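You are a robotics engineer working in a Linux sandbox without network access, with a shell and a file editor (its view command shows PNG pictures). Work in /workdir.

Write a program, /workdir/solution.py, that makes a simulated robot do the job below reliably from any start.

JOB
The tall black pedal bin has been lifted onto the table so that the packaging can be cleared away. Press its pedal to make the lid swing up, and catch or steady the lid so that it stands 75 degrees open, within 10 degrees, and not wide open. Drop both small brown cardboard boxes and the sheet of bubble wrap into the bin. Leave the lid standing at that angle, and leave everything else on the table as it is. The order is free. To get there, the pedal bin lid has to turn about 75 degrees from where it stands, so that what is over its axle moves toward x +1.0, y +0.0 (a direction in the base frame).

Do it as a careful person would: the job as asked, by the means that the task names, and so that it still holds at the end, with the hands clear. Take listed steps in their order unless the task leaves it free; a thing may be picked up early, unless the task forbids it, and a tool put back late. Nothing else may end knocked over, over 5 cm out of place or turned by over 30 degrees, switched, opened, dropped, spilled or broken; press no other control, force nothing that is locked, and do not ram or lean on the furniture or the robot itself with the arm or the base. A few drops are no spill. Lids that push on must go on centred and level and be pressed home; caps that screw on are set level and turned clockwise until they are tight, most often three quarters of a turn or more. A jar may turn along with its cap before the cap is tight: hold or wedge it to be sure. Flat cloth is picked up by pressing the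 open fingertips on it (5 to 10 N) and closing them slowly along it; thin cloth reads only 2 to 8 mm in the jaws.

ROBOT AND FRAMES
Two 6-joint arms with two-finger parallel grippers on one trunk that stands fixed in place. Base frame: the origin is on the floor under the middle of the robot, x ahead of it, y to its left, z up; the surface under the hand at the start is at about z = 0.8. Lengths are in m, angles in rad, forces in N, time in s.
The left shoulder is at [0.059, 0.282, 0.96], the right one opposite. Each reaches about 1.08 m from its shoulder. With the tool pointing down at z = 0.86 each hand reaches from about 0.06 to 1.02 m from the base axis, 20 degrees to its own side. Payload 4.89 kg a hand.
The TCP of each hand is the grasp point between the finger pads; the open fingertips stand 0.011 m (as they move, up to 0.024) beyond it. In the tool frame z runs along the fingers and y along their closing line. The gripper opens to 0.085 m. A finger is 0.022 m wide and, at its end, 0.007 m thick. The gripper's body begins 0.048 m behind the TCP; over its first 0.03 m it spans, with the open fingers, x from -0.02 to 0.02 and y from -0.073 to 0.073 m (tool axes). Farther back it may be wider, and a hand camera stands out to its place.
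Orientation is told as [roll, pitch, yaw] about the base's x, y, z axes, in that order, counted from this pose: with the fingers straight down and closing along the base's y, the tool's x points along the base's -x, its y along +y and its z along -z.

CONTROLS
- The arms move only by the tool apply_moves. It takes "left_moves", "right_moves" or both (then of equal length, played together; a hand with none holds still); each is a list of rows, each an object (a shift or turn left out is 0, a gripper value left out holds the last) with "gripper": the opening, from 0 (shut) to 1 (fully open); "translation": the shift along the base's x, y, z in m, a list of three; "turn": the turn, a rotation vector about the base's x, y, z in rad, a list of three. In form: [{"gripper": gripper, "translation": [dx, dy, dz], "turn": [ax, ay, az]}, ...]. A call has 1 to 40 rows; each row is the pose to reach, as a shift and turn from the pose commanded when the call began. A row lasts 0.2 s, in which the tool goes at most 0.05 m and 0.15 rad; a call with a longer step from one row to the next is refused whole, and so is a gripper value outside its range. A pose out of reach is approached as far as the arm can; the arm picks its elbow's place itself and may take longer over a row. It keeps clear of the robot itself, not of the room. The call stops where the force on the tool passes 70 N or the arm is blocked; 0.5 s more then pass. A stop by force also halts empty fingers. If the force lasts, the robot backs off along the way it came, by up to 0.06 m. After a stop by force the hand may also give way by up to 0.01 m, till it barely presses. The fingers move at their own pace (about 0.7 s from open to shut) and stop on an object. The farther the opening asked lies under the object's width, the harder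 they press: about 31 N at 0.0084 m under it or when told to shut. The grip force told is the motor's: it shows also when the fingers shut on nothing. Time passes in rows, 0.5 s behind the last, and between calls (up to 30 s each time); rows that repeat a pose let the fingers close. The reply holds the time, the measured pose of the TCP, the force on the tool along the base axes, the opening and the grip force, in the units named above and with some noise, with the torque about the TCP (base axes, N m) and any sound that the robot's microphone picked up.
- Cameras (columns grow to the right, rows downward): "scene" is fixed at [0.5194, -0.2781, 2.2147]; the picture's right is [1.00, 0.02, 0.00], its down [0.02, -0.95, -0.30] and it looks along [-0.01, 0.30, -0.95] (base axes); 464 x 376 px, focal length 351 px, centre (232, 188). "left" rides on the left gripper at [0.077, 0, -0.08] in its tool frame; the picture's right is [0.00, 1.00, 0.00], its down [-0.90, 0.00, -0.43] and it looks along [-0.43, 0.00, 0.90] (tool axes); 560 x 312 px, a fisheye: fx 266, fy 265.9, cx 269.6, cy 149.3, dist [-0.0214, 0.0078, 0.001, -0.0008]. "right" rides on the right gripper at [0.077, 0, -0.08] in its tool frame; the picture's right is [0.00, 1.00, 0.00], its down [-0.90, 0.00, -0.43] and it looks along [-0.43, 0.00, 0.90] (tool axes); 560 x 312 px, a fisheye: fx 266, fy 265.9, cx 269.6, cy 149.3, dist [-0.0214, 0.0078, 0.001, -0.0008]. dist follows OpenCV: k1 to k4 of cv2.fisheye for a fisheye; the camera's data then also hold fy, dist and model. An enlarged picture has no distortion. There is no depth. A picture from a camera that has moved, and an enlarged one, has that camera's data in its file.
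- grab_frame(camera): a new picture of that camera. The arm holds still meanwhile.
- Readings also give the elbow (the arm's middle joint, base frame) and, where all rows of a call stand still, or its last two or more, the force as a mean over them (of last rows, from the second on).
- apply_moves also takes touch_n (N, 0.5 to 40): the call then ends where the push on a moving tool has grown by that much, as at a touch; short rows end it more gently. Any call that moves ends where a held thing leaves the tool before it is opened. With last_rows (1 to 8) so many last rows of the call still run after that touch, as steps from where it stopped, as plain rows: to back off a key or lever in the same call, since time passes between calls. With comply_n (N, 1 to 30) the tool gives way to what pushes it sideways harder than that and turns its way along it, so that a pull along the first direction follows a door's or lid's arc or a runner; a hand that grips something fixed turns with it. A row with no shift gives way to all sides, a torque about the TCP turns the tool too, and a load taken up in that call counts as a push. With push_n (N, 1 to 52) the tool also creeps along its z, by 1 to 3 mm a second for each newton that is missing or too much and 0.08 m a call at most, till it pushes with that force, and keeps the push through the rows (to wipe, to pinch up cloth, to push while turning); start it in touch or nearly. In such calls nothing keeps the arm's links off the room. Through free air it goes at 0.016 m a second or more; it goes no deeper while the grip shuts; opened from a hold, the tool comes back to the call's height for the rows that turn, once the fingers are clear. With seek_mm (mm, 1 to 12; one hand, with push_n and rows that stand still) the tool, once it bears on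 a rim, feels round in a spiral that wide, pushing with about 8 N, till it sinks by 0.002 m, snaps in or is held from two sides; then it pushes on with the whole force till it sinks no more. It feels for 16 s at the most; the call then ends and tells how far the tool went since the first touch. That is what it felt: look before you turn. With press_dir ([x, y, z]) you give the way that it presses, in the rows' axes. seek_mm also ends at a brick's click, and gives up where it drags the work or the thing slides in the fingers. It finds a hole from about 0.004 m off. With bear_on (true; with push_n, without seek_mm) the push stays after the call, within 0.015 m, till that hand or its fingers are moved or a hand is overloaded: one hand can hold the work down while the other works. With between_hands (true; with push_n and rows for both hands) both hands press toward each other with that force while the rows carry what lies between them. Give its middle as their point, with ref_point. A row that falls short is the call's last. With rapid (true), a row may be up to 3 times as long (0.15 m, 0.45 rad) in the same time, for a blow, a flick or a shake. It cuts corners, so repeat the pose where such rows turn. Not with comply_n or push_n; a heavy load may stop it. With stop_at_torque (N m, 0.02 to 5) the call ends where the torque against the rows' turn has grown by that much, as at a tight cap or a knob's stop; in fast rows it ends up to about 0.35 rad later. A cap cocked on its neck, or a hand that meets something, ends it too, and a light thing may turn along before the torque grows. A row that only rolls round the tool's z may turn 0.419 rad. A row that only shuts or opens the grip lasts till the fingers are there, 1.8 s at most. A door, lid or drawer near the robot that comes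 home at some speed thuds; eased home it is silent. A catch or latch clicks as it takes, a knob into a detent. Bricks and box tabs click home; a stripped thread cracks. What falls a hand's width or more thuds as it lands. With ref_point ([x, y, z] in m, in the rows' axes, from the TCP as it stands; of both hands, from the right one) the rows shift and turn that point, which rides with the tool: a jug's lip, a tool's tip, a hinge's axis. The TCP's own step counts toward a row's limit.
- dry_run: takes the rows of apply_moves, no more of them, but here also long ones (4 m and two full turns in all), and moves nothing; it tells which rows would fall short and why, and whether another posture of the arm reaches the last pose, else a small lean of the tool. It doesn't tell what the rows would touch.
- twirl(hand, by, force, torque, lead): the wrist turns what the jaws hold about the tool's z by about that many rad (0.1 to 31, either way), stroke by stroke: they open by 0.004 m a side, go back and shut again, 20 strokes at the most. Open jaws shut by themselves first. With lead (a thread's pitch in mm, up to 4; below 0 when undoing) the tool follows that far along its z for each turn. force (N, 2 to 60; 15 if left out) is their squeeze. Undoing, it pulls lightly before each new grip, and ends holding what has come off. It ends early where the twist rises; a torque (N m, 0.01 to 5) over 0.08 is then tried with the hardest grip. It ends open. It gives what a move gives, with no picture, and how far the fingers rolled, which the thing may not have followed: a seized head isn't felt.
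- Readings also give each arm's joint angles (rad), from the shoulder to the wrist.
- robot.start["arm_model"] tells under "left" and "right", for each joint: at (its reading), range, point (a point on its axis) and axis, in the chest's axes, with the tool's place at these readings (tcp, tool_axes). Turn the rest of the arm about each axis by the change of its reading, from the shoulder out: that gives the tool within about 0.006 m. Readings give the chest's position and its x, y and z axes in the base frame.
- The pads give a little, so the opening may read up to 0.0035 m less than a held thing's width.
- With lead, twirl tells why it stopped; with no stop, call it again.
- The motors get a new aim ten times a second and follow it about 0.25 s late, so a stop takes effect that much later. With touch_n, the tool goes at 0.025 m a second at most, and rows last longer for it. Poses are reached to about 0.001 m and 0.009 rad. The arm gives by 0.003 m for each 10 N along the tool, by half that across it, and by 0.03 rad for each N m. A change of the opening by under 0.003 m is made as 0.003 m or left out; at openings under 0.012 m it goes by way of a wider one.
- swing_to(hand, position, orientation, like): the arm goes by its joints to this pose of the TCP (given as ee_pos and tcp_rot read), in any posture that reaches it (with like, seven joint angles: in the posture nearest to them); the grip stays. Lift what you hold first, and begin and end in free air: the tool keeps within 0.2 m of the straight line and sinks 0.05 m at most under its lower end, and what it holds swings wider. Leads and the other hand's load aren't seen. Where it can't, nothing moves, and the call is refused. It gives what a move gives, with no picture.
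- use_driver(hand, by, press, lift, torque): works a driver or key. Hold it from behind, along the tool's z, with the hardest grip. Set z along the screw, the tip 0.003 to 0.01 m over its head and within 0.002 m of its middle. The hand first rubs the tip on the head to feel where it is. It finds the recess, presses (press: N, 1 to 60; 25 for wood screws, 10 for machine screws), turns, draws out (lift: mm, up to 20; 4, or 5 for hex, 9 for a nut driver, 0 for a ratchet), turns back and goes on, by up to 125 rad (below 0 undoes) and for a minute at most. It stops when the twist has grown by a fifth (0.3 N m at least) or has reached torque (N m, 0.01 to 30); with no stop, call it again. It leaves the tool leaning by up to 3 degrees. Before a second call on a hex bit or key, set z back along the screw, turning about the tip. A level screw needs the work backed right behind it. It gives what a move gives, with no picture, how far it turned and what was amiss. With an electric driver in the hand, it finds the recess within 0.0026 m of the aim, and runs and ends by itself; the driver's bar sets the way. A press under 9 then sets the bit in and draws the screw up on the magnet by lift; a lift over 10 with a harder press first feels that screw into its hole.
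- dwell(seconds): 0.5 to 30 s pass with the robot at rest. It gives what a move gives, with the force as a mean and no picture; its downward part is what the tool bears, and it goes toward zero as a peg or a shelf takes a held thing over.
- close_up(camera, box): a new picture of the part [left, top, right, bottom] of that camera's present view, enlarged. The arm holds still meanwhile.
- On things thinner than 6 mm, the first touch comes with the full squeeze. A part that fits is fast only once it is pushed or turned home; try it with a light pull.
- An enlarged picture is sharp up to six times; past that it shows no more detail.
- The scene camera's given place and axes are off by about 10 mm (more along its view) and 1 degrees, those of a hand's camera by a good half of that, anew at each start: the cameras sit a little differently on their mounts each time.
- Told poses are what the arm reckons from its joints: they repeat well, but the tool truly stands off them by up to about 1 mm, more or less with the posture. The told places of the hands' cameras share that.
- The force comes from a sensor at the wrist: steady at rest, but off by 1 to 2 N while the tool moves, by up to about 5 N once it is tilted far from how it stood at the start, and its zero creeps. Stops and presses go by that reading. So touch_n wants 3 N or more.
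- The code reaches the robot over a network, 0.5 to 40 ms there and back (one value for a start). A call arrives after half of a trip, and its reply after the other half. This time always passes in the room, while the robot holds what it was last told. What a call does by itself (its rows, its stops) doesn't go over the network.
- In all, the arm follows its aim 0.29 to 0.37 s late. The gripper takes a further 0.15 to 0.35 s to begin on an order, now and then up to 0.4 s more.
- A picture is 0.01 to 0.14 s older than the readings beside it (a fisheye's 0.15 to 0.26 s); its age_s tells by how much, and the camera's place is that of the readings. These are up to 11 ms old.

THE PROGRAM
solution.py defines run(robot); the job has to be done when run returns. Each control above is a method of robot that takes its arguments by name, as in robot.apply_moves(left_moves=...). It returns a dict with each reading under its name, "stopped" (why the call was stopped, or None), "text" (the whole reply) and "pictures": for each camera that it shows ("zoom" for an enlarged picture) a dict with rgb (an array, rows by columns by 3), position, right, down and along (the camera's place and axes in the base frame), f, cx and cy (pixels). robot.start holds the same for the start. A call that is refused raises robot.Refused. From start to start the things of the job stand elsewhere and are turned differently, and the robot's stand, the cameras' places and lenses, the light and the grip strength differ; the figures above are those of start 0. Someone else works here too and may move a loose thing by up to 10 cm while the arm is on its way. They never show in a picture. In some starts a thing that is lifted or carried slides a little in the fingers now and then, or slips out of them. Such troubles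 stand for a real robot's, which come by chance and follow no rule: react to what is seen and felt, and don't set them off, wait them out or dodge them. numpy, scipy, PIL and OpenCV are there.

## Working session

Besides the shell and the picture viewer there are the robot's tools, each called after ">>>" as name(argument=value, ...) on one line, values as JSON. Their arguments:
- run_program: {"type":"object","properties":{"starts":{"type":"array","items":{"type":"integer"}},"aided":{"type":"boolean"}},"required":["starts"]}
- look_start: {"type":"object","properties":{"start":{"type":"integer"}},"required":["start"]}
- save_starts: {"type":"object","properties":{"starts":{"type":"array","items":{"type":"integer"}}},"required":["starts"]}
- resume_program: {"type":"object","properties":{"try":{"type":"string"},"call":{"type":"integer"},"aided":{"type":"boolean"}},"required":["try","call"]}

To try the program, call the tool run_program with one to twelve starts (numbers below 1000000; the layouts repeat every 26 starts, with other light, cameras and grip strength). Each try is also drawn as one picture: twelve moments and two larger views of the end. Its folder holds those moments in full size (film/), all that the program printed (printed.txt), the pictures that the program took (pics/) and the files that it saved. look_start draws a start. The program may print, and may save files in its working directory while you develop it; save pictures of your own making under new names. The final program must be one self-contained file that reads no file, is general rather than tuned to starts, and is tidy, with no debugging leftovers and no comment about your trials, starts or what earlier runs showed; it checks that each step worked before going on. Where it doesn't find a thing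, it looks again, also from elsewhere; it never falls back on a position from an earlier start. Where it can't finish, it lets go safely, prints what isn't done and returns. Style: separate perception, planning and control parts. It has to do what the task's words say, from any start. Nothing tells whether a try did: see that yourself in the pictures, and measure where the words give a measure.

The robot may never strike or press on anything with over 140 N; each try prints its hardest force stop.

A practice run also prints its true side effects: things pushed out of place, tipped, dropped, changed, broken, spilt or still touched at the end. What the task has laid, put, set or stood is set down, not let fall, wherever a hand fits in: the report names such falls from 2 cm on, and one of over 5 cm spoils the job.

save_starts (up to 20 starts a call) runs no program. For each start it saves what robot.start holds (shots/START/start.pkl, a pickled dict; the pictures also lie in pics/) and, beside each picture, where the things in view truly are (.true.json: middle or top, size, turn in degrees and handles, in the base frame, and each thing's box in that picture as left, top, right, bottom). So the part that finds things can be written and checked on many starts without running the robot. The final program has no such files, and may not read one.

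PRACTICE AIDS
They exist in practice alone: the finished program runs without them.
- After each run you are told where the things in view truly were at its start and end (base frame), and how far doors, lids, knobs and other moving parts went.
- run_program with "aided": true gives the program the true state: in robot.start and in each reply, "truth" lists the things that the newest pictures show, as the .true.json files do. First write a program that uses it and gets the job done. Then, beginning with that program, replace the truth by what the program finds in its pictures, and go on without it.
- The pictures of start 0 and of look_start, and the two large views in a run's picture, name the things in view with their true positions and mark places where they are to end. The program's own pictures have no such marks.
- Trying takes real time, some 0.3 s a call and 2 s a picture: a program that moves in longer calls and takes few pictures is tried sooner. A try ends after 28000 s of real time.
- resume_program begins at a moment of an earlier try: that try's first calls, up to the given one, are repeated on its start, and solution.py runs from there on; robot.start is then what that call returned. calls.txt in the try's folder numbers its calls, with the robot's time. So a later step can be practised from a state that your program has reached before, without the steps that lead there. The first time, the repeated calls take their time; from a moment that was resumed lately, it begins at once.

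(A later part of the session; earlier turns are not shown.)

```bash
cd /workdir && cat src/40_body.py src/50_job.py; cat dev/rec.py dev/common.py
```

```text
# ======================================================================
# Control: moving the arms and taking pictures
# ======================================================================

class Trouble(Exception):
    """A step didn't work out."""


class Body:
    """The arms' latest readings and their basic moves."""

    ROW_SHIFT, ROW_TURN, CALL_ROWS = 0.04, 0.12, 40

    def __init__(self, robot):
        self.robot, self.state = robot, dict(robot.start)
        self.arms = {hand: Arm(hand, robot.start) for hand in HANDS}

    def reading(self, hand, name):
        return np.array(self.state[f"{hand}_{name}"], float)

    def posture(self, hand):
        return self.reading(hand, "joint angles")[JOINTS]

    def pose(self, hand):
        turn = Rotation.from_euler("xyz", self.reading(hand, "tcp_rot")).as_matrix()
        return self.reading(hand, "ee_pos"), turn @ TOOL_DOWN

    def opening(self, hand):
        return np.clip(self.reading(hand, "finger_gap") / JAW_SPAN, 0, 1)

    def spheres(self, hand):
        centres, radii = self.arms[hand].spheres(self.posture(hand), hand_shape(self.opening(hand)))
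        return centres[0], radii

    def holds(self, hand, thing):
        low, high = thing.GAP
        return low < self.reading(hand, "finger_gap") < high and self.reading(hand, "finger_force") > 8

    def send(self, hand, rows, **options):
        """Play rows; returns why the call was stopped, or None."""
        try:
            self.state.update(self.robot.apply_moves(**{f"{hand}_moves": rows}, **options))
        except self.robot.Refused as refusal:
            raise Trouble(f"a move was refused: {refusal}") from refusal
        return self.state["stopped"]

    def grip(self, hand, opening, rows=4):
        self.send(hand, [{"gripper": opening}] * rows)

    def follow(self, hand, positions, axes, touch_n=None):
        """Go through these poses and come to rest. With touch_n, a touch ends the move and True is returned."""
        poses = list(zip(positions, axes)) + [(positions[-1], axes[-1])] * 2
        origin = self.pose(hand)
        for first in range(0, len(poses), self.CALL_ROWS):
            part = poses[first:first + self.CALL_ROWS]
            rows = [{"translation": (position - origin[0]).tolist(), "turn": rotation_vector(turned @ origin[1].T).tolist()}
                    for position, turned in part]
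            stopped = self.send(hand, rows, **({"touch_n": touch_n} if touch_n else {}))
            if stopped and touch_n:
                return True
            origin = part[-1]
            if stopped or np.linalg.norm(self.pose(hand)[0] - origin[0]) > 0.02:
                raise Trouble(stopped or f"the {hand} hand fell short")
        return False

    def straight(self, hand, position, axes=None, step=0.02, touch_n=None):
        here, facing = self.pose(hand)
        turn = np.zeros(3) if axes is None else rotation_vector(axes @ facing.T)
        count = 1 + int(max(np.linalg.norm(position - here) / step, np.linalg.norm(turn) / self.ROW_TURN))
        share = np.arange(1, count + 1)[:, None] / count
        return self.follow(hand, here + share * (position - here), rotation(share * turn) @ facing, touch_n)

    def along(self, hand, postures, pace=1.0):
        """Follow a finely sampled joint path in rows that start and end gently."""
        positions, axes = self.arms[hand].forward(postures)
        rows = np.max([np.linalg.norm(np.diff(positions, axis=0), axis=1) / self.ROW_SHIFT,
                       np.linalg.norm(rotation_vector(axes[1:] @ axes[:-1].transpose(0, 2, 1)), axis=1) / self.ROW_TURN,
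                       np.abs(np.diff(postures, axis=0)).max(1) / self.ROW_TURN], axis=0)
        progress = np.r_[0, np.cumsum(rows / pace + 1e-9)]
        steps = np.r_[0.3, 0.6, np.ones(int(progress[-1])), 0.6, 0.3]
        marks = np.cumsum(steps) / steps.sum() * progress[-1]
        chosen = np.column_stack([np.interp(marks, progress, joint) for joint in postures.T])
        self.follow(hand, *self.arms[hand].forward(chosen))

    def pinch(self, hand):
        """Gather up the sheet that the open fingertips touch."""
        openings = np.r_[np.ones(3), np.linspace(0.92, 0, 12), np.zeros(3)]
        self.send(hand, [{"gripper": float(opening)} for opening in openings], push_n=7)


class Eyes:
    """Turns pictures into views with the cameras' errors and colours taken out and the arms blanked."""

    def __init__(self, body):
        self.body = body
        self.mounts, self.table_colours = {}, {}
        self.first_views = {camera: self.view(camera, picture) for camera, picture in body.robot.start["pictures"].items()}
        self.learn_colours(list(self.first_views.values()))

    def view(self, camera, picture):
        view = View(camera, picture, self.mounts.get(camera))
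        view.colour = log_colour(view.rgb) - self.table_colours.get(camera, 0)
        for hand in HANDS:
            centres, radii = self.body.spheres(hand)
            view.blank(centres, radii + (0.004 if hand == camera else 0.008 if self.mounts else 0.02))
        return view

    def learn_colours(self, views):
        for camera in {view.camera for view in views}:
            self.table_colours[camera] = table_colour([view for view in views if view.camera == camera])
        for view in views:
            view.colour = log_colour(view.rgb) - self.table_colours[view.camera]

    def learn_mounts(self, views):
        self.mounts = calibrate(views)
        self.first_views["scene"].correct(self.mounts["scene"])

    def grab(self, camera):
        return self.view(camera, self.body.robot.grab_frame(camera=camera)["pictures"][camera])

    def enlarge(self, low, high):
        size = self.first_views["scene"].size
        box = np.r_[np.clip(low, 0, size - 40), np.clip(high, 40, size)].astype(int).tolist()
        return self.view("scene", self.body.robot.close_up(camera="scene", box=box)["pictures"]["zoom"])

    def overview(self):
        """The scene camera's whole picture in four enlarged, overlapping parts."""
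        size = self.first_views["scene"].size
        return [self.enlarge(size * corner, size * np.add(corner, 0.55)) for corner in itertools.product([0, 0.45], repeat=2)]

    def close_up(self, points):
        pixels = self.first_views["scene"].project(points)
        return self.enlarge(pixels.min(0) - 15, pixels.max(0) + 15)
# ======================================================================
# The job
# ======================================================================

# Places of the right hand with their yaw; the left hand's are their mirror images.
LOOKOUTS = [((0.58, -0.24, 1.26), 1.3), ((0.42, -0.22, 1.25), -0.7), ((0.30, -0.20, 1.10), 0.3)]
PARK = ((0.30, -0.42, 1.2), 0.5)
MOST_STEPS = 24


class Job:
    """Looks, does the step that is due, and looks again, until nothing is left to do."""

    def __init__(self, robot):
        self.body, self.world = Body(robot), World()
        self.eyes, self.planner = Eyes(self.body), Planner(self.body, self.world)
        self.table = np.array([TABLE_LOW, TABLE_HIGH])
        self.hand_views = []
        self.due = {Box: BOX_COUNT, Wrap: 1}
        self.load = None                        # the thing in a hand, and the stroke that took it
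        self.searches = 0

    # ---- getting about

    def travel(self, stroke, load=()):
        """To the stroke's first point."""
        if stroke is None:
            raise Trouble("no free pose was found")
        postures = self.planner.route(stroke.hand, stroke.postures[0], load)
        if postures is None:
            self.planner.setbacks[stroke.hand] += 1
            raise Trouble(f"no free way was found for the {stroke.hand} hand")
        self.body.along(stroke.hand, postures, 0.7 if load else 1.0)

    @contextlib.contextmanager
    def working(self, stroke, load=()):
        """Go to a stroke, and back to its first point whatever happens there."""
        self.travel(stroke, load)
        try:
            yield
        finally:
            self.body.straight(stroke.hand, stroke.points[0], stroke.axes)

    def park(self):
        """Bring both hands, empty and open, out of the way; the one that is farther out goes first."""
        for hand in sorted(HANDS, key=lambda hand: -self.body.pose(hand)[0][0]):
            position, axes = self.body.pose(hand)
            if position[2] < CRUISE_Z + 0.04:
                self.body.straight(hand, position - 0.1 * axes[:, 2])
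            stroke = self.planner.station(hand, *PARK)
            if stroke is None or np.linalg.norm(position - stroke.points[0]) > 0.01:
                self.travel(stroke)
            if self.body.opening(hand) < 0.95:
                self.body.grip(hand, 1.0)

    # ---- looking

    def views_from(self, hand, strokes):
        """The hand's pictures from those of the strokes that it can get to, and from its parking place."""
        views = []
        for stroke in itertools.chain(strokes, [self.planner.station(hand, *PARK)]):
            with contextlib.suppress(Trouble):
                self.travel(stroke)
                views.append(self.eyes.grab(hand))
        return views

    def lookout_views(self):
        return [view for hand in HANDS for view in self.views_from(hand, (self.planner.station(hand, *at) for at in LOOKOUTS))]

    def views_of(self, targets):
        """Pictures of places on the table, each by the hand that has the better view."""
        strokes = [cheapest([self.planner.viewpoint(hand, target) for hand in HANDS]) for target in targets]
        chosen = {hand: [stroke for stroke in strokes if stroke and stroke.hand == hand] for hand in HANDS}
        return [view for hand in HANDS if chosen[hand] for view in self.views_from(hand, chosen[hand])]

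    def survey(self):
        """Look round, take out the cameras' errors, and find the bin and the things."""
        first = list(self.eyes.first_views.values())
        lid = locate_lid(first)
        self.world.pedal_bin = None if lid is None else Bin(*lid[:2], np.pi)
        views = [view for view in first if view.camera != "scene"] + self.lookout_views() + self.eyes.overview()
        self.eyes.learn_colours(views)
        self.eyes.learn_mounts(views)
        self.table = table_extent(views)
        self.find_bin(views)
        self.find_things(views)

    def find_bin(self, views):
        lid = locate_lid(views)
        if lid is None:
            raise Trouble("the bin was not seen")
        reach = Placed(*lid[:2], 0).at(circle(PEDAL_FAR), TABLE_Z)
        close_up = self.eyes.close_up(np.vstack([reach, reach + (HINGE_Z - TABLE_Z) * UP]))
        pedal_bin = fit_bin(views + [close_up], lid)
        if pedal_bin is None:
            raise Trouble("the bin's pedal was not seen")
        self.world.pedal_bin = pedal_bin

    def find_things(self, views):
        """Bring the world up to date. What these views can't show is kept where it was last seen."""
        world = self.world
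        for view in views:
            world.hide_bin(view)

        def out_of_sight(thing):
            return not any(view.sees(thing.corners()).all() for view in views)

        found = find_boxes(views, *self.table)
        unseen = [box for box in world.boxes if out_of_sight(box) and all(box.distance_to(other) > 0.05 for other in found)]
        world.boxes = (found + unseen)[:self.due[Box]]
        if self.due[Wrap] and not (world.wrap and out_of_sight(world.wrap)):
            world.wrap = find_wrap(views, *self.table)
        for view in views:
            mark_bare(view, world.pedal_bin, world.boxes, world.wrap)
        self.hand_views += [view for view in views if view.camera != "scene"]
        overview = [view for view in views if view.camera == "scene"]
        world.clutter = Clutter(overview, self.hand_views, self.table[0, 0], [world.pedal_bin, *world.boxes])

    def search(self):
        """Look for missing things with the hands' cameras, closer and into more corners each time."""
        self.searches += 1
        if self.searches == 1:
            views = self.lookout_views()
        else:
            round_bin = self.world.pedal_bin.at(circle(BIN_RADIUS + 0.09, 5), TABLE_Z)
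            spread = [at_height(np.add(self.table[0], [x, 0]) * [1, 0] + [0, y], TABLE_Z)
                      for x in (0.15, 0.65) for y in (-0.45, 0.0, 0.35)]
            views = self.views_of([*round_bin, *spread])
        self.find_things(views + self.eyes.overview())

    def look_at_lid(self):
        """Measure the lid's angle; None if too little of it is seen."""
        pedal_bin = self.world.pedal_bin
        swing = np.vstack([pedal_bin.lid_points(angle) for angle in (0, 0.8, LID_WIDEST)])
        angle = fit_lid([self.eyes.close_up(swing)], pedal_bin)
        if angle is not None:
            self.world.lid_angle = angle
        return angle

    def look_at(self, hand, thing):
        """The thing as the hand's camera shows it now, or None."""
        view = self.eyes.grab(hand)
        self.world.hide_bin(view)
        low, high = thing.middle()[:2] - 0.22, thing.middle()[:2] + 0.22
        if isinstance(thing, Wrap):
            return find_wrap([view], low, high)
        others = [box for box in self.world.boxes if box is not thing]
        near = [box for box in find_boxes([view], low, high)
                if box.distance_to(thing) < min([0.14] + [box.distance_to(other) + 0.03 for other in others])]
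        return min(near, key=thing.distance_to, default=None)

    # ---- the lid

    def open_lid(self):
        """Hold the pedal down with one hand while the other steadies the lid where it will stay."""
        press, steady = self.planner.press_and_steady()
        for hand in HANDS:
            self.body.grip(hand, 0.0)
        with self.working(press):
            self.body.straight(press.hand, press.points[1], press.axes, touch_n=6)
            for extra in (0.005, 0.009):
                self.body.straight(press.hand, press.points[2] - extra * UP, press.axes, step=0.003, touch_n=30)
                angle = self.look_at_lid()
                if angle is None or angle > LID_BY_PEDAL - 0.1:
                    break
            else:
                raise Trouble("the pedal didn't lift the lid")
            self.world.lid_angle = angle or LID_BY_PEDAL
            with self.working(steady):
                self.push_lid(steady)
                self.body.straight(press.hand, press.points[1], press.axes, step=0.005)

    def adjust_lid(self):
        """Bring a standing lid back to its angle."""
        stroke = cheapest([self.planner.steady(hand, self.world.lid_angle, LID_GOAL) for hand in HANDS])
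        if stroke is None:
            raise Trouble("the lid is out of reach")
        self.body.grip(stroke.hand, 0.0)
        with self.working(stroke):
            self.push_lid(stroke)

    def push_lid(self, stroke):
        """Push by what the camera shows to be missing, so that the lid never goes past its goal."""
        push = np.sign(LID_GOAL - self.world.lid_angle)
        missing, pushed = 0.0, -0.1
        for _ in range(6):
            pushed += min(missing * 0.9, 0.07)
            point = self.world.pedal_bin.swung(stroke.points[-1], push * pushed)
            if self.body.straight(stroke.hand, point, stroke.axes, step=0.003, touch_n=10):
                raise Trouble("the lid doesn't give")
            if self.look_at_lid() is None:
                self.world.lid_angle = LID_GOAL + push * pushed
            missing = push * (LID_GOAL - self.world.lid_angle)
            if missing < 0.01:
                return
            if pushed > 0.12:
                break
        raise Trouble("the lid doesn't follow the fingers")

    # ---- the packaging

    def take(self, thing):
        """Go to a thing, look at it from above and again from close by, and pick it up."""
        stroke = self.planner.pick(thing)
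        self.travel(stroke)
        hand = stroke.hand
        for _ in range(3):
            seen = self.look_at(hand, thing)
            self.world.replace(thing, seen)
            if seen is None:
                raise Trouble(f"the {thing.name} is not where it was")
            thing, stroke = seen, self.planner.grasp(hand, seen)
            with self.working(stroke):
                self.body.straight(hand, stroke.points[1], stroke.axes, touch_n=8)
                seen = self.look_at(hand, thing)
                if seen and seen.distance_to(thing) < thing.LEEWAY:
                    self.close_on(thing, stroke)
                    return
        raise Trouble(f"the {thing.name} doesn't stay in place")

    def close_on(self, thing, stroke):
        hand = stroke.hand
        if self.body.straight(hand, stroke.points[2], stroke.axes, step=0.005, touch_n=6):
            raise Trouble(f"the fingers met something on their way to the {thing.name}")
        if isinstance(thing, Box):
            self.body.grip(hand, 0.6)
        elif self.body.straight(hand, stroke.points[2] - 0.025 * UP, stroke.axes, step=0.003, touch_n=5):
            self.body.pinch(hand)
        if not self.body.holds(hand, thing):
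            self.body.grip(hand, 1.0)
            raise Trouble(f"the fingers missed the {thing.name}")
        self.load = thing, stroke
        self.world.replace(thing, None)
        self.body.straight(hand, stroke.points[1], stroke.axes, step=0.01)

    def check_hold(self):
        thing, grasp = self.load
        if not self.body.holds(grasp.hand, thing):
            self.load, self.searches = None, 0
            raise Trouble(f"the {thing.name} slipped out of the fingers")

    def drop(self):
        """Carry what is held to the bin and let it go inside the rim."""
        self.check_hold()
        thing, grasp = self.load
        stroke = self.planner.drop(grasp.hand, thing)
        with self.working(stroke, thing.IN_HAND):
            self.look_at_lid()
            if self.world.lid_angle < LID_STANDS:
                raise Trouble("the lid has come down")
            touched = self.body.straight(stroke.hand, stroke.points[-1], stroke.axes, step=0.005, touch_n=8)
            self.check_hold()
            if touched:
                raise Trouble(f"the {thing.name} met something on its way into the bin")
            self.body.grip(stroke.hand, 1.0, rows=8)
            self.load = None
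            self.due[type(thing)] -= 1

    def put_back(self):
        """Set what is held down where it was taken."""
        self.check_hold()
        thing, grasp = self.load
        with self.working(grasp, thing.IN_HAND):
            self.body.straight(grasp.hand, grasp.points[-1], grasp.axes, step=0.005, touch_n=4)
            self.body.grip(grasp.hand, 1.0)
            self.load = None

    # ---- the whole

    def step(self):
        """Do what is due next. False if nothing is."""
        world = self.world
        if self.load:
            (self.drop if world.lid_angle > LID_STANDS else self.put_back)()
            return True
        if world.clutter is None:
            self.survey()
        else:
            self.park()
            self.look_at_lid()
            self.find_things(self.eyes.overview())
        things = [*world.boxes, *filter(None, [world.wrap])]
        if world.lid_angle < LID_STANDS:
            self.open_lid()
        elif abs(world.lid_angle - LID_GOAL) > LID_LEEWAY:
            self.adjust_lid()
        elif things:
            self.take(things[0])
        elif any(self.due.values()) and self.searches < 2:
            self.search()
        else:
            return False
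        return True

    def finish(self):
        """Leave the hands empty and clear, and tell what isn't done."""
        for tidy in ([self.put_back] if self.load else []) + [self.park]:
            try:
                tidy()
            except Trouble as trouble:
                print(f"Not done: clearing the hands, as {trouble}.")
        for kind, count in self.due.items():
            if count:
                print(f"Not done: {count} {kind.name} not seen into the bin.")
        angle = np.degrees(self.world.lid_angle)
        print(f"The lid stands at {angle:.1f} degrees." if 65 < angle < 85 else f"Not done: the lid is at {angle:.0f} degrees.")


def run(robot):
    job = Job(robot)
    for _ in range(MOST_STEPS):
        try:
            if not job.step():
                break
        except Trouble as trouble:
            print(f"Looking again, as {trouble}.")
    job.finish()
# ---- development only: record and compare with the truth
import pickle, time as _time
REC=[]; TR={}; CHEAT=set(globals().get('CHEAT',()))
def _tr(r):
    for t in r.get('truth',[]) or []: TR[t['name']]=t
    return r
def _lid(): return TR.get('pedal bin lid',{}).get('now',np.nan)
class _R:
    def __init__(s,r): s.r=r; s.start=_tr(r.start); s.Refused=r.Refused; s.t=0
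    def apply_moves(s,**k):
        r=_tr(s.r.apply_moves(**k)); s.t=r['time']
        odd=[l[:110] for l in r['text'].split('\n') if 'reach' in l or 'heard' in l]
        if odd or r['stopped']: LOG('   !',(r['stopped'] or '')[:110],odd)
        return r
    def __getattr__(s,n): return lambda **k:_tr(getattr(s.r,n)(**k))
_L=[]; _job=[None]
def LOG(*a):
    _L.append('%5.0f '%_job[0].body.robot.t+' '.join(map(str,a))); open('log.txt','w').write('\n'.join(_L)+'\n')
_TAG=['start']
_view=Eyes.view
def _v(self,camera,picture):
    REC.append(dict(tag='/'.join(_TAG[1:]) or 'start',cam=camera,pic=dict(picture),state={k:v for k,v in self.body.state.items() if k not in('pictures','truth','text')},truth=dict(TR)))
    w=_job[0].world if _job[0] else None
    if w and w.pedal_bin: REC[-1]['bin']=(w.pedal_bin.x,w.pedal_bin.y,w.pedal_bin.yaw)
    return _view(self,camera,picture)
Eyes.view=_v
def _d(k):
    z=k.axes[:,2]; return '%s tilt%.0f az%.0f at%s c%.1f'%(k.hand,np.degrees(np.arccos(min(1,-z[2]))),np.degrees(np.arctan2(z[1],z[0])),k.points[-1].round(3).tolist(),k.cost)
def _s(a):
    if isinstance(a,Stroke): return _d(a)
    if isinstance(a,Placed): return '%s(%.3f %.3f %.0f)'%(type(a).__name__,a.x,a.y,np.degrees(a.yaw))
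    if isinstance(a,float): return '%.1f'%np.degrees(a)
    if isinstance(a,(list,tuple)): return ''
    return str(a)
def _wrap(name,after=None):
    f=getattr(Job,name)
    def g(self,*a,**k):
        _TAG.append(name)
        if not after: LOG(name,*map(_s,a))
        try: r=f(self,*a,**k)
        except Trouble as e:
            if len(_TAG)==2: LOG('TROUBLE',e)
            raise
        finally: _TAG.pop()
        if after: LOG(name,after(self,r))
        return r
    setattr(Job,name,g)
for _n in ('survey','search','open_lid','adjust_lid','push_lid','take','close_on','drop','put_back','working'):
    if hasattr(Job,_n): _wrap(_n)
def _true(n): return np.round(TR[n]['centre'],3).tolist() if n in TR else None
_wrap('look_at_lid',lambda j,r:'%s true %s'%(_s(r),_lid()))
_wrap('look_at',lambda j,r:_s(r))
_wrap('find_bin',lambda j,r:'%s true %s %s'%(_s(j.world.pedal_bin),_true('pedal bin'),TR.get('pedal bin',{}).get('yaw')))
_wrap('find_things',lambda j,r:' '.join(map(_s,[*j.world.boxes,j.world.wrap]))+' true %s'%[_true(n) for n in('tamper box','basket box','bubble wrap')])
if 'lid' in CHEAT:
    def fit_lid(views,pedal_bin,*a): return float(np.radians(_lid()))
_init=Job.__init__
def _i(self,robot): _init(self,robot); _job[0]=self
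Job.__init__=_i
_run=run
def run(robot):
    t0=_time.process_time()
    try: _run(_R(robot))
    finally:
        j=_job[0]; LOG('end cpu %.0f'%(_time.process_time()-t0),'lid',_lid())
        pickle.dump(REC,open('data.pkl','wb')); pickle.dump(dict(mounts=j.eyes.mounts,colours=j.eyes.table_colours,table=j.table,height=j.world.clutter and j.world.clutter.height),open('state.pkl','wb'))
import pickle,glob,sys,time,os
for f in sorted(glob.glob('/workdir/src/*.py')): exec(compile(open(f).read(),f,'exec'))
np.set_printoptions(precision=4,suppress=True,linewidth=160)
ST=pickle.load(open('/workdir/shots/0/start.pkl','rb'))
ARMS={h:Arm(h,ST) for h in('left','right')}
def mk(e,mounts=None):
    v=View(e['cam'],e['pic'],None if mounts is None else mounts[e['cam']]); v.tag=e['tag']; v.truth=e['truth']
    for h,a in ARMS.items():
        c,r=a.spheres(np.array(e['state'][h+'_joint angles'])[JOINTS],hand_shape(min(1,e['state'][h+'_finger_gap']/0.085)))
        v.blank(c[0],r+(0.004 if h==e['cam'] else 0.02))
    return v
def load(s,run='010'): return [mk(e) for e in pickle.load(open(f'/workdir/runs/{run}_start{s}/data.pkl','rb'))]
def show(ims,cols,out='/workdir/dev/v.png',scale=1):
    ims=[np.dstack([i]*3) if i.ndim==2 else i for i in ims]
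    H=max(i.shape[0] for i in ims);W=max(i.shape[1] for i in ims)
    ims=[np.pad(np.clip(i,0,255).astype(np.uint8),((0,H-i.shape[0]+2),(0,W-i.shape[1]+2),(0,0))) for i in ims]
    while len(ims)%cols: ims.append(ims[0]*0)
    M=np.vstack([np.hstack(ims[i:i+cols]) for i in range(0,len(ims),cols)])
    if scale!=1: M=cv2.resize(M,None,fx=scale,fy=scale,interpolation=cv2.INTER_AREA)
    cv2.imwrite(out,M[...,::-1])
SS=[4,9,21,25,3,17,13,8]
def colourise(V):
    tc={c:table_colour([v for v in V if v.camera==c]) for c in set(v.camera for v in V)}
    for v in V: v.colour=log_colour(v.rgb)-tc[v.camera].astype(np.float32)
    return tc
```

```bash
cd /workdir && cat src/24_clutter.py src/30_kin.py src/32_space.py src/34_plan.py
```

```text
# ======================================================================
# Perception: the table and what else stands on it
# ======================================================================

def mark_bare(view, pedal_bin, boxes, wrap):
    """Note where the view shows bare table, or the job's flat things, and where it shows clutter.

    Shiny things mirror the wood, so narrow patches of its colour don't count as bare."""
    distance = np.linalg.norm(view.on_level(view.size / 2, TABLE_Z) - view.position)
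    width = 2 * int(np.clip(0.012 * view.focal[0] / distance, 1, 12)) + 1
    kernel = cv2.getStructuringElement(cv2.MORPH_ELLIPSE, (width, width))
    bare = cv2.morphologyEx(is_wood(view.colour).astype(np.uint8), cv2.MORPH_OPEN, kernel) > 0
    telling = view.usable > 0
    for corners in [pedal_bin.pedal_points(0.008)] + ([wrap.corners()] if wrap else []):
        bare |= ndimage.binary_dilation(silhouette(view, corners), iterations=2)
    for box in boxes:
        telling &= ~ndimage.binary_dilation(silhouette(view, box.corners()), iterations=2)
    view.bare, view.cluttered = (bare & telling).astype(np.uint8), (~bare & telling).astype(np.uint8)


def table_extent(views):
    """The low and the high corner of the table top."""
    grid = Grid(TABLE_LOW, TABLE_HIGH, 0.01)
    labels, _ = ndimage.label(ndimage.binary_opening(agreed_map(views, is_wood, grid.points(TABLE_Z)) > 0.5))
    cells = np.argwhere(labels == 1 + np.argmax(np.bincount(labels.ravel(), minlength=2)[1:]))
    if len(cells) < 1000:
        return np.array(TABLE_LOW), np.array(TABLE_HIGH)
    return grid.place(np.percentile(cells, [0.5, 99.5], axis=0), TABLE_Z)[:, :2]


class Clutter:
    """An upper estimate of all that is not part of the job: whatever no two views see bare table through."""

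    LEVELS = np.r_[np.arange(0.01, 0.12, 0.015), np.arange(0.12, 0.55, 0.03)]

    def __init__(self, overview, hand_views, near_edge, known):
        self.grid = Grid((0.0, -1.0), (1.3, 1.0), 0.01)
        points = np.stack([self.grid.points(TABLE_Z + level) for level in self.LEVELS])
        free = sum(view.sample(view.bare, points, smooth=False) for view in 2 * overview + hand_views) >= 2
        self.height = np.where(free.any(0), self.LEVELS[np.argmax(free, axis=0)], self.LEVELS[-1]) - self.LEVELS[0]
        for view in overview:                   # the newest pictures count even against older ones
            standing = view.sample(view.cluttered, points[[1, 4]], smooth=False).all(0)
            self.height[standing] = np.maximum(self.height[standing], 0.06)
        self.height[points[0, ..., 0] < near_edge + 0.03] = 0
        for thing in known:
            radius = BIN_RADIUS + 0.025 if isinstance(thing, Bin) else 0.75 * BOX_SIDE
            self.height[np.linalg.norm(points[0] - thing.middle(), axis=-1) < radius] = 0
        self.height = ndimage.maximum_filter(ndimage.median_filter(self.height, 3), 3)
        inside = self.height[..., None] > (np.arange(70) + 0.5) * self.grid.cell
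        inside[-1] = True
        self.field = ndimage.distance_transform_edt(~inside) - ndimage.distance_transform_edt(inside)
        self.field = (self.field - 0.5 * np.sign(self.field)) * self.grid.cell

    def distance(self, points):
        index = (points - np.r_[self.grid.low, TABLE_Z + self.grid.cell / 2]) / self.grid.cell
        return ndimage.map_coordinates(self.field, np.moveaxis(index, -1, 0), order=1, mode="nearest")
# ======================================================================
# Planning: the arms' kinematics and shape
# ======================================================================

JOINTS = [0, 1, 3, 4, 5, 6]       # the readings hold one more entry, which never moves

# Spheres (x, y, z, radius) in the tool frame.
HAND_BODY = [(0, 0, -0.275, 0.043), (0, 0, -0.24, 0.043), (0, 0, -0.205, 0.042), (0, 0, -0.17, 0.042),
             (0, 0, -0.145, 0.040), (0, 0, -0.12, 0.040), (0.082, 0, -0.10, 0.022), (0.055, 0, -0.115, 0.013),
             (-0.042, 0, -0.105, 0.023), (0, 0.02, -0.08, 0.027), (0, -0.02, -0.08, 0.027)]
FINGER_OPEN = [(0, 0.058, -0.08, 0.021), (0, 0.058, -0.05, 0.021), (0, 0.05, -0.022, 0.013), (0, 0.048, 0.0, 0.011)]
FINGER_SHUT = [(0, 0.043, -0.068, 0.022), (0, 0.025, -0.04, 0.020), (0, 0.006, -0.012, 0.013), (0, 0.002, 0.013, 0.011)]


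def hand_shape(opening, load=()):
    """Spheres of a hand whose jaws are this far open (0 to 1), with the spheres of what it holds."""
    finger = opening * np.array(FINGER_OPEN) + (1 - opening) * np.array(FINGER_SHUT)
    return np.vstack([HAND_BODY, finger, finger * [1, -1, 1, 1], *load])


def fingertip(axes, direction):
    """From the TCP to the spot of the shut fingers' end that leads when they move in a direction."""
    lead = np.tanh(8 * (direction @ axes)) * [0.011, 0.007, 0] + [0, 0, 0.024]
    return (axes @ lead[..., None])[..., 0]


class Arm:
    """A six-joint arm in the posture with the elbow up. The left one is the right one's mirror image."""

    SHOULDER_SPHERES, LONG_LINK_SPHERES, LINK_SPHERES = 3, 19, 25       # counted from the shoulder out

    def __init__(self, name, start):
        model = start["arm_model"][name]
        point = np.array(model["point"])[JOINTS]
        axis = np.array(model["axis"])[JOINTS]
        self.name = name
        self.mirror = np.array([1.0, -1.0 if name == "left" else 1.0, 1.0])
        self.base = (point[0] + start["chest position"]) * self.mirror
        self.upper_arm = np.linalg.norm(np.cross(point[2] - point[1], axis[1]))
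        self.forearm = np.linalg.norm(np.cross(point[3] - point[2], axis[1]))
        self.offset = abs((point[4] - point[0]) @ axis[1])
        self.wrist = abs((point[5] - point[3]) @ axis[4])
        self.tool = abs((np.array(model["tcp"]) - point[4]) @ axis[5])
        self.low, self.high = (np.array(model["range"])[JOINTS] + [0.08, -0.08]).T
        self.low[2] = 0.25                        # keep off the stretched elbow ...
        self.low[4], self.high[4] = 0.4, 2.7      # ... and the stretched wrist

    def _chain(self, q):
        """Joint centres, sideways direction and tool axes for postures q (n by 6), before mirroring."""
        sin, cos = np.sin(q)[..., None], np.cos(q)[..., None]
        ahead = cos[:, 0] * [1, 0, 0] + sin[:, 0] * [0, 1, 0]
        side = cos[:, 0] * [0, 1, 0] - sin[:, 0] * [1, 0, 0]

        def leaning(angle):
            return np.sin(angle)[:, None] * ahead + np.cos(angle)[:, None] * UP

        pitch = q[:, 1] + q[:, 2] - q[:, 3]
        out, up = leaning(pitch + np.pi / 2), leaning(pitch)
        elbow = self.base + self.upper_arm * leaning(q[:, 1])
        wrist = elbow + self.forearm * leaning(q[:, 1] + q[:, 2])
        z = cos[:, 4] * side - sin[:, 4] * up
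        across = sin[:, 4] * side + cos[:, 4] * up
        x = sin[:, 5] * across - cos[:, 5] * out
        y = cos[:, 5] * across + sin[:, 5] * out
        tcp = wrist + self.offset * side + self.wrist * out + self.tool * z
        return elbow, wrist, side, out, tcp, np.stack([x, y, z], axis=-1)

    def _mirrored(self, axes):
        return axes * self.mirror[:, None] * self.mirror

    def forward(self, q):
        """Tool positions and axes for the postures q."""
        *_, tcp, axes = self._chain(np.atleast_2d(q))
        return tcp * self.mirror, self._mirrored(axes)

    def inverse(self, position, axes):
        """Postures (n by 6) for these tool poses, and which of them the arm can take."""
        axes = self._mirrored(np.reshape(axes, (-1, 3, 3)))
        x, z = axes[..., 0], axes[..., 2]
        centre = np.atleast_2d(position) * self.mirror - self.tool * z - self.base
        x, z = np.broadcast_to(x, centre.shape), np.broadcast_to(z, centre.shape)
        distance = np.maximum(np.hypot(centre[:, 0], centre[:, 1]), self.offset)
        pan = np.arctan2(centre[:, 1], centre[:, 0]) - np.arcsin(self.offset / distance)
        ahead = np.stack([np.cos(pan), np.sin(pan), 0 * pan], axis=1)
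        side = np.cross(UP, ahead)
        bend = np.arccos(np.clip((z * side).sum(1), -1, 1))
        pitch = np.arctan2(-(z * ahead).sum(1), -z[:, 2])
        out = np.cos(pitch)[:, None] * ahead - np.sin(pitch)[:, None] * UP
        wrist = centre - self.wrist * out
        reach, height = (wrist * ahead).sum(1), wrist[:, 2]
        a, b = self.upper_arm, self.forearm
        elbow = np.arccos(np.clip((reach ** 2 + height ** 2 - a * a - b * b) / (2 * a * b), -1, 1))
        lift = np.arctan2(reach, height) - np.arctan2(b * np.sin(elbow), a + b * np.cos(elbow))
        middle = (self.low[3] + self.high[3]) / 2
        flex = wrapped(lift + elbow - pitch - middle) + middle
        roll = np.arctan2((x * np.cross(z, -out)).sum(1), -(x * out).sum(1))
        q = np.stack([pan, lift, elbow, flex, bend, roll], axis=1)
        return q, self.allows(q) & (distance > self.offset + 0.05)

    def allows(self, q):
        return ((q >= self.low) & (q <= self.high)).all(-1)

    def spheres(self, q, hand):
        """Centres (n by m by 3) and radii of the spheres that cover the arm and then the hand."""
        elbow, wrist, side, out, tcp, axes = self._chain(np.atleast_2d(q))
        base = np.broadcast_to(self.base, elbow.shape)
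        shifted = self.offset * side
        links = [(base, base, 1, 0.075),
                 (base + shifted, elbow + shifted, 7, 0.062),
                 (elbow + 0.04 * side, elbow + 0.16 * side, 3, 0.068),
                 (elbow, wrist, 8, 0.048),
                 (wrist - 0.02 * side, wrist + shifted, 4, 0.046),
                 (wrist + shifted - 0.02 * out, wrist + shifted + 0.05 * out, 2, 0.046)]
        centres = [(a + (b - a) * t) * self.mirror for a, b, n, _ in links for t in np.linspace(0, 1, n)]
        radii = [radius for *_, n, radius in links for _ in range(n)]
        on_hand = (tcp * self.mirror)[:, None] + hand[:, :3] @ self._mirrored(axes).transpose(0, 2, 1)
        return np.concatenate([np.stack(centres, axis=1), on_hand], axis=1), np.r_[radii, hand[:, 3]]
# ======================================================================
# Planning: free space and routes
# ======================================================================

CRUISE_Z = TABLE_Z + 0.10         # on the way nothing sinks below this, which is above cups and boxes


def outside_by(beyond):
    """Signed distance to a solid, from how far points lie beyond each pair of its faces."""
    return np.linalg.norm(np.maximum(beyond, 0), axis=-1) + np.minimum(beyond.max(-1), 0)


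def block(centre, axes, half):
    return lambda points: outside_by(np.abs((points - centre) @ axes) - half)


def tube(centre, axes, inner, outer, half_height):
    def distance(points):
        local = (points - centre) @ axes
        radius = np.hypot(local[..., 0], local[..., 1])
        return outside_by(np.stack([np.maximum(radius - outer, inner - radius), np.abs(local[..., 2]) - half_height], -1))
    return distance


def drum(centre, axes, radius, half_height):
    return tube(centre, axes, -1.0, radius, half_height)


def balls(centres, radii):
    def distance(points):
        squared = (points ** 2).sum(-1, keepdims=True) - 2 * points @ centres.T + (centres ** 2).sum(-1)
        return (np.sqrt(np.maximum(squared, 0)) - radii).min(-1)
    return distance


def floor_at(z):
    return lambda points: points[..., 2] - z


MAST = drum(np.array([0.02, 0.0, 1.3]), np.eye(3), 0.06, 1.0)


def bin_solids(pedal_bin):
    """The bin as a tube whose upper end a hand may dip into."""
    half = (RIM_Z - TABLE_Z) / 2
    return [tube(pedal_bin.middle(TABLE_Z + half), np.eye(3), BIN_INNER_RADIUS, BIN_RADIUS + 0.002, half),
            drum(pedal_bin.middle(TABLE_Z + half - 0.16), np.eye(3), BIN_RADIUS, half)]


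def lid_solids(pedal_bin, angle):
    _, axes = pedal_bin.lid_frame(angle)
    return [drum(pedal_bin.on_lid(angle, [BIN_RADIUS, 0, 0.014]), axes, BIN_RADIUS, 0.015),
            block(pedal_bin.on_lid(angle, [BIN_RADIUS + TAB_REACH - 0.02, 0, 0.002]), axes, [0.02, TAB_HALF_WIDTH, 0.003])]


def pedal_solid(pedal_bin):
    half = np.array([(PEDAL_FAR - PEDAL_NEAR) / 2, PEDAL_HALF_WIDTH, (PEDAL_Z - TABLE_Z) / 2])
    return block(pedal_bin.at([PEDAL_NEAR + half[0], 0], TABLE_Z + half[2]), rotation(pedal_bin.yaw * UP), half)


def box_solid(box):
    return block(box.middle(TABLE_Z + BOX_SIDE / 2), rotation(box.yaw * UP), BOX_SIDE / 2)


class Space:
    """The room that one arm has. Solids must not be touched; clutter, being known less well, is only shunned."""

    def __init__(self, arm, shape, solids, clutter):
        self.arm, self.shape, self.solids, self.clutter = arm, shape, solids, clutter
        counts = [arm.LINK_SPHERES - arm.SHOULDER_SPHERES, len(HAND_BODY), len(shape) - len(HAND_BODY)]
        self.margin = np.repeat([0.015, 0.01, 0.003], counts)
        self.comfort = np.repeat([0.08, 0.05, 0.03], counts)

    def measure(self, q):
        """Per posture: by how much each sphere keeps its margin, and how crowded the arm is."""
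        centres, radii = self.arm.spheres(q, self.shape)
        moving, long_links = np.s_[self.arm.SHOULDER_SPHERES:], np.s_[:self.arm.LONG_LINK_SPHERES]
        points = centres[:, moving]
        distance = np.min([solid(points) for solid in self.solids], axis=0)
        hand = np.s_[3 - len(self.shape):]
        own = np.linalg.norm(points[:, hand, None] - centres[:, None, long_links], axis=-1) - radii[long_links]
        distance[:, hand] = np.minimum(distance[:, hand], own.min(-1) - 0.01)
        gap = distance - radii[moving]
        crowding = np.clip(1 - gap / self.comfort, 0, 2) ** 2
        if self.clutter:
            loose = self.clutter.distance(points) - radii[moving]
            crowding += np.clip(1 - loose / (0.75 * self.comfort), 0, 2) ** 2
        return gap - self.margin, crowding.sum(1)


def curves(start, controls, goal, count):
    """Postures along Bezier curves (n by count by 6) with three inner control postures each."""
    t = np.linspace(0, 1, count)[:, None]
    weights = np.array([1, 4, 6, 4, 1]) * t ** np.arange(5) * (1 - t) ** np.arange(4, -1, -1)
    return weights[:, :1] * start + weights[:, 1:4] @ controls + weights[:, 4:] * goal


def find_route(space, start, goal, random):
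    """A smooth, free and roomy joint path, by resampling around the best curves so far. None if there is none."""
    ends, end_crowding = space.measure(np.array([start, goal]))
    slack = np.minimum(ends.min(0) - 0.002, 0)
    low, high = np.minimum(space.arm.low, start - 0.01), np.maximum(space.arm.high, start + 0.01)
    weight = np.array([1.0, 1.0, 0.8, 0.5, 0.5, 0.25])

    def rate(controls, count):
        q = curves(start, controls, goal, count)
        spare, crowding = space.measure(q.reshape(-1, 6))
        intrusion = np.maximum(slack - spare, 0).sum(1).reshape(-1, count)
        intrusion += 0.1 * (np.maximum(low - q, 0) + np.maximum(q - high, 0)).sum(-1)
        steps = np.linalg.norm(np.diff(q, axis=1) * weight, axis=-1)
        crowding = crowding.reshape(-1, count)
        cost = (steps * (1 + crowding[:, 1:] + crowding[:, :-1])).sum(1) + 300 * intrusion.mean(1) + 10 * intrusion.any(1)
        return cost, ~intrusion.any(1), crowding.max(1)

    straight = start + (goal - start) * np.array([[0.25], [0.5], [0.75]])
    _, free, crowding = rate(straight[None], 100)
    if free[0] and crowding[0] < end_crowding.max() + 0.1:
        return curves(start, straight, goal, 200)
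    for width in (0.4, 0.8, 1.2):
        elite, spread = straight[None], width
        for _ in range(7):
            noise = 0.7 * random.normal(size=(70, 1, 6)) + 0.7 * random.normal(size=(70, 3, 6))
            controls = np.vstack([elite, elite[random.integers(len(elite), size=70)] + spread * noise])
            elite = controls[np.argsort(rate(controls, 26)[0])[:5]]
            spread *= 0.65
        cost, free, _ = rate(elite, 150)
        if free.any():
            return curves(start, elite[np.argmin(cost + 1e6 * ~free)], goal, 200)
    return None
# ======================================================================
# Planning: where and how the hands work
# ======================================================================

BLOCKED = 1000.0                  # the cost of a stroke that would touch something
ANY_TURN = (-3.6, 3.6)


@dataclass
class World:
    """What is known of the table at present."""
    pedal_bin: Bin = None
    lid_angle: float = 0.0
    boxes: tuple = ()
    wrap: Wrap = None
    clutter: Clutter = None

    def replace(self, thing, seen):
        """Put what was seen of a thing in its stead; None takes it off the table."""
        if isinstance(thing, Wrap):
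            self.wrap = seen
        else:
            self.boxes = [box for box in [seen, *self.boxes] if box and box is not thing]

    def hide_bin(self, view):
        """Keep the search for other things off the bin and its lid."""
        for points in (self.pedal_bin.body_points(), self.pedal_bin.lid_points(self.lid_angle)):
            view.usable[silhouette(view, points)] = 0

    def solids(self, floor=TABLE_Z, lid_angles=None, pedal=True, without=None):
        found = [floor_at(floor), MAST] + [box_solid(box) for box in self.boxes if box is not without]
        if self.pedal_bin:
            found += bin_solids(self.pedal_bin) + [pedal_solid(self.pedal_bin)] * pedal
            for angle in [self.lid_angle] if lid_angles is None else lid_angles:
                found += lid_solids(self.pedal_bin, angle)
        return found


@dataclass
class Stroke:
    """A short move with fixed tool axes through points; the first one is in free air."""
    hand: str
    axes: np.ndarray
    points: np.ndarray
    postures: np.ndarray
    cost: float


def cheapest(strokes):
    return min(filter(None, strokes), key=lambda stroke: stroke.cost, default=None)


def other_hand(hand):
    return HANDS[1 - HANDS.index(hand)]


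class Planner:
    """Chooses strokes among many candidates by reach and room. It reads the arms' state but moves nothing."""

    def __init__(self, body, world):
        self.body, self.world = body, world
        self.random = np.random.default_rng(0)
        self.setbacks = dict.fromkeys(HANDS, 0)         # a hand that found no way is chosen less readily

    def space(self, hand, shape, solids, other=None):
        """other: spheres of the other arm, if it is not where it is now."""
        other = other or self.body.spheres(other_hand(hand))
        return Space(self.body.arms[hand], shape, solids + [balls(other[0], other[1] + 0.015)], self.world.clutter)

    def route(self, hand, goal, load=()):
        shape = hand_shape(self.body.opening(hand), load)
        space = self.space(hand, shape, self.world.solids(CRUISE_Z))
        return find_route(space, self.body.posture(hand), goal, self.random)

    def rate(self, hand, spaces, axes, points, cost):
        """Postures and full costs of candidates that have one array of points and one space for each stage."""
        arm = self.body.arms[hand]
        postures, reached = map(np.array, zip(*(arm.inverse(stage, axes) for stage in points)))
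        cost = cost + 0.05 * np.abs(postures[0] - self.body.posture(hand)).sum(1) + 1.5 * self.setbacks[hand]
        cost += (np.clip(1 - np.minimum(postures - arm.low, arm.high - postures) / 0.25, 0, 1) ** 2).sum(-1).max(0)
        cost[~reached.all(0) | (np.ptp(postures, axis=0).max(-1) > 1.2)] = np.inf
        left = np.isfinite(cost)
        for stage, space in zip(postures, spaces if left.any() else []):
            spare, crowding = space.measure(stage[left])
            cost[left] += crowding / len(spaces) + BLOCKED * (spare.min(1) < 0) * (1 - 100 * spare.min(1))
        return postures, cost

    def search(self, hand, spaces, layout, *bounds):
        """The best free stroke that layout gives for values within these bounds, or None."""
        low, high = np.transpose(bounds)
        values = self.random.uniform(low, high, (2500, len(low)))
        for spread in (0.12, 0.07, 0.04, 0.02, None):
            axes, points, cost = layout(*values.T)
            postures, cost = self.rate(hand, spaces, axes, points, cost)
            order = np.argsort(cost)
            if spread:
                elite = values[order[:10]]
                near = np.repeat(elite, 40, axis=0) + spread * (high - low) * self.random.normal(size=(400, len(low)))
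                values = np.vstack([elite, np.clip(near, low, high)])
        best = order[0]
        if cost[best] >= BLOCKED:
            return None
        return Stroke(hand, axes[best], np.array(points)[:, best], postures[:, best], cost[best])

    def station(self, hand, position, yaw):
        """A free pose with the tool down, at or near a place given for the right hand."""
        mirror = self.body.arms[hand].mirror
        shift = np.array(list(itertools.product([0, -0.06, -0.12], [0, -0.06, 0.06], [0, 0.08])))
        axes, points = tool_axes(yaw * mirror[1]), (position + shift) * mirror
        space = self.space(hand, hand_shape(1.0), self.world.solids(CRUISE_Z))
        postures, cost = self.rate(hand, [space], axes, [points], 20 * np.linalg.norm(shift, axis=1))
        best = np.argmin(cost)
        return Stroke(hand, axes, points[[best]], postures[:, best], cost[best]) if cost[best] < BLOCKED else None

    def viewpoint(self, hand, target):
        """A pose from which the hand's camera looks down on a point of the table."""
        def layout(distance, slant, side, yaw):
            axes = tool_axes(yaw, slant, side + np.pi)
            camera = target - distance[:, None] * axes[..., 2]
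            axes = axes @ rotation([0, 0.6 * CAMERA_PITCH, 0])
            cost = slant + 2 * distance + BLOCKED * hidden_by_bin(camera, target, self.world.pedal_bin, 0.015)
            return axes, [camera - axes @ CAMERA_IN_TOOL], cost

        spaces = [self.space(hand, hand_shape(1.0), self.world.solids(CRUISE_Z + 0.08))]
        return self.search(hand, spaces, layout, (0.34, 0.55), (0, 0.75), ANY_TURN, ANY_TURN)

    def press(self, hand):
        """Shut fingers down onto the pedal: above it, just short of it, and with the pedal right down."""
        def layout(tilt, toward, yaw, aside):
            axes = tool_axes(yaw, tilt, toward)
            spot = self.world.pedal_bin.at(np.column_stack([np.full(len(aside), PEDAL_SPOT), aside]), PEDAL_Z)
            touch = spot - fingertip(axes, -UP)
            return axes, [touch + height * UP for height in (0.11, 0.008, -PEDAL_TRAVEL)], 4 * tilt ** 2 + 600 * aside ** 2

        swing = self.world.solids(lid_angles=np.radians([0, 35, 65, 85]), pedal=False)
        spaces = [self.space(hand, hand_shape(0.0), swing)] * 3
        return self.search(hand, spaces, layout, (0, 1.1), ANY_TURN, ANY_TURN, (-0.03, 0.03))

    def steady(self, hand, begin, end, other=None):
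        """Shut fingers against the lid's underside, or its top if it is to come back, from one angle to another."""
        pedal_bin, push = self.world.pedal_bin, np.sign(end - begin)
        lid_axes = pedal_bin.lid_frame(end)[1]
        facing = lid_axes @ np.diag([1, -push, -push])

        def along_arc(spot, lead):
            return [pedal_bin.on_lid(angle, spot) - lead for angle in (begin - push * 0.2, begin, end)]

        def by_tip(slant, toward, roll, bearing):
            axes = facing @ tool_axes(roll, slant, toward)
            spot = [BIN_RADIUS, 0, -0.001 if push > 0 else 0.022] + 0.095 * heading(bearing)
            return axes, along_arc(spot, fingertip(axes, push * lid_axes[:, 2])), slant ** 2 + 0.5 * bearing ** 2

        def by_flank(slant, skew, roll, bearing):
            axes = facing @ tool_axes(roll, slant, np.pi - push * bearing + skew)
            across = (push * lid_axes[:, 2] @ axes) * [1, 1, 0] / np.sin(slant)[:, None]
            lead = across * (np.abs(across) @ [0.011, 0.007, 0])[:, None] + [0, 0, 0.002]
            spot = [BIN_RADIUS, 0, -0.001 if push > 0 else 0.006] + BIN_RADIUS * heading(bearing)
            return axes, along_arc(spot, (axes @ lead[..., None])[..., 0]), slant ** 2 + 0.5 * bearing ** 2 + skew ** 2

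        spaces = [self.space(hand, hand_shape(0.0), self.world.solids(CRUISE_Z, [angle]), other)
                  for angle in (begin, begin + push * 0.07, end + push * 0.07)]
        return cheapest([self.search(hand, spaces, by_tip, (0, 1.45), ANY_TURN, ANY_TURN, (-1.5, 1.5)),
                         self.search(hand, spaces, by_flank, (1.6, 2.2), (-0.6, 0.6), ANY_TURN, (-1.5, 1.5))])

    def press_and_steady(self):
        """The best pair of strokes for the two hands; two times None if there is none."""
        pairs = []
        for hand in HANDS:
            press = self.press(hand)
            if press:
                centres, radii = self.body.arms[hand].spheres(press.postures[-1], hand_shape(0.0))
                pairs.append((press, self.steady(other_hand(hand), LID_BY_PEDAL, LID_GOAL, (centres[0], radii))))
        return min(filter(all, pairs), key=lambda pair: pair[0].cost + pair[1].cost, default=(None, None))

    def grasp(self, hand, thing):
        """Open fingers down to a thing: well above it, just above it, and at it."""
        def down_to(grip, turn, tilt, backs):
            axes = tool_axes(thing.yaw + turn) @ rotation(np.outer(tilt, [0, 1, 0]))
            return axes, [grip - back * axes[..., 2] for back in backs]

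        def on_box(face, tilt):
            return *down_to(thing.middle(BOX_GRIP_Z), np.floor(face) * np.pi / 2, tilt, (0.16, 0.065, 0)), 3 * tilt ** 2

        def on_wrap(turn, tilt, along, across):
            grip = thing.at(np.column_stack([along, across]), WRAP_Z + 0.022)
            cost = 20 * tilt ** 2 + 6 * np.cos(turn) ** 2 + 1000 * along ** 2 + 1000 * across ** 2
            return *down_to(grip, turn, tilt, (0.19, 0.075, 0)), cost

        solids = self.world.solids(TABLE_Z - 0.03, without=thing)
        spaces = [self.space(hand, hand_shape(1.0, load), solids) for load in (thing.IN_HAND, (), ())]
        if isinstance(thing, Box):
            return self.search(hand, spaces, on_box, (0, 4), (-0.7, 0.7))
        return self.search(hand, spaces, on_wrap, ANY_TURN, (-0.35, 0.35), (-0.04, 0.04), (-0.03, 0.03))

    def drop(self, hand, thing):
        """A held thing from above the bin into its mouth; the springy wrap as deep as it will go."""
        lowest, ahead, depth_cost = (-0.06, 0.04, 25) if isinstance(thing, Wrap) else (0.015, 0.0, 5)

        def layout(tilt, toward, flip, height, short):
            axes = tool_axes(toward + np.floor(flip) * np.pi, tilt, toward)
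            aim = self.world.pedal_bin.at([0.008, 0], RIM_Z) + np.outer(height, UP) - short[:, None] * heading(toward)
            release = aim - ahead * axes[..., 2]
            above = release + np.outer(np.maximum(0.11 - height, 0.03), UP)
            return axes, [above, (above + release) / 2, release], 0.6 * tilt + depth_cost * (height - lowest) + 700 * short ** 2

        spaces = [self.space(hand, hand_shape(1.0, thing.IN_HAND), self.world.solids(CRUISE_Z))] * 3
        return self.search(hand, spaces, layout, (0, 1.4), ANY_TURN, (0, 2), (lowest, 0.07), (0, 0.04))

    def pick(self, thing):
        """The grasp of the hand that can best both take the thing and drop it, or None."""
        grasps = filter(None, (self.grasp(hand, thing) for hand in HANDS))
        pairs = [(grasp, self.drop(grasp.hand, thing)) for grasp in grasps]
        return min(filter(all, pairs), key=lambda pair: pair[0].cost + pair[1].cost, default=[None])[0]
```

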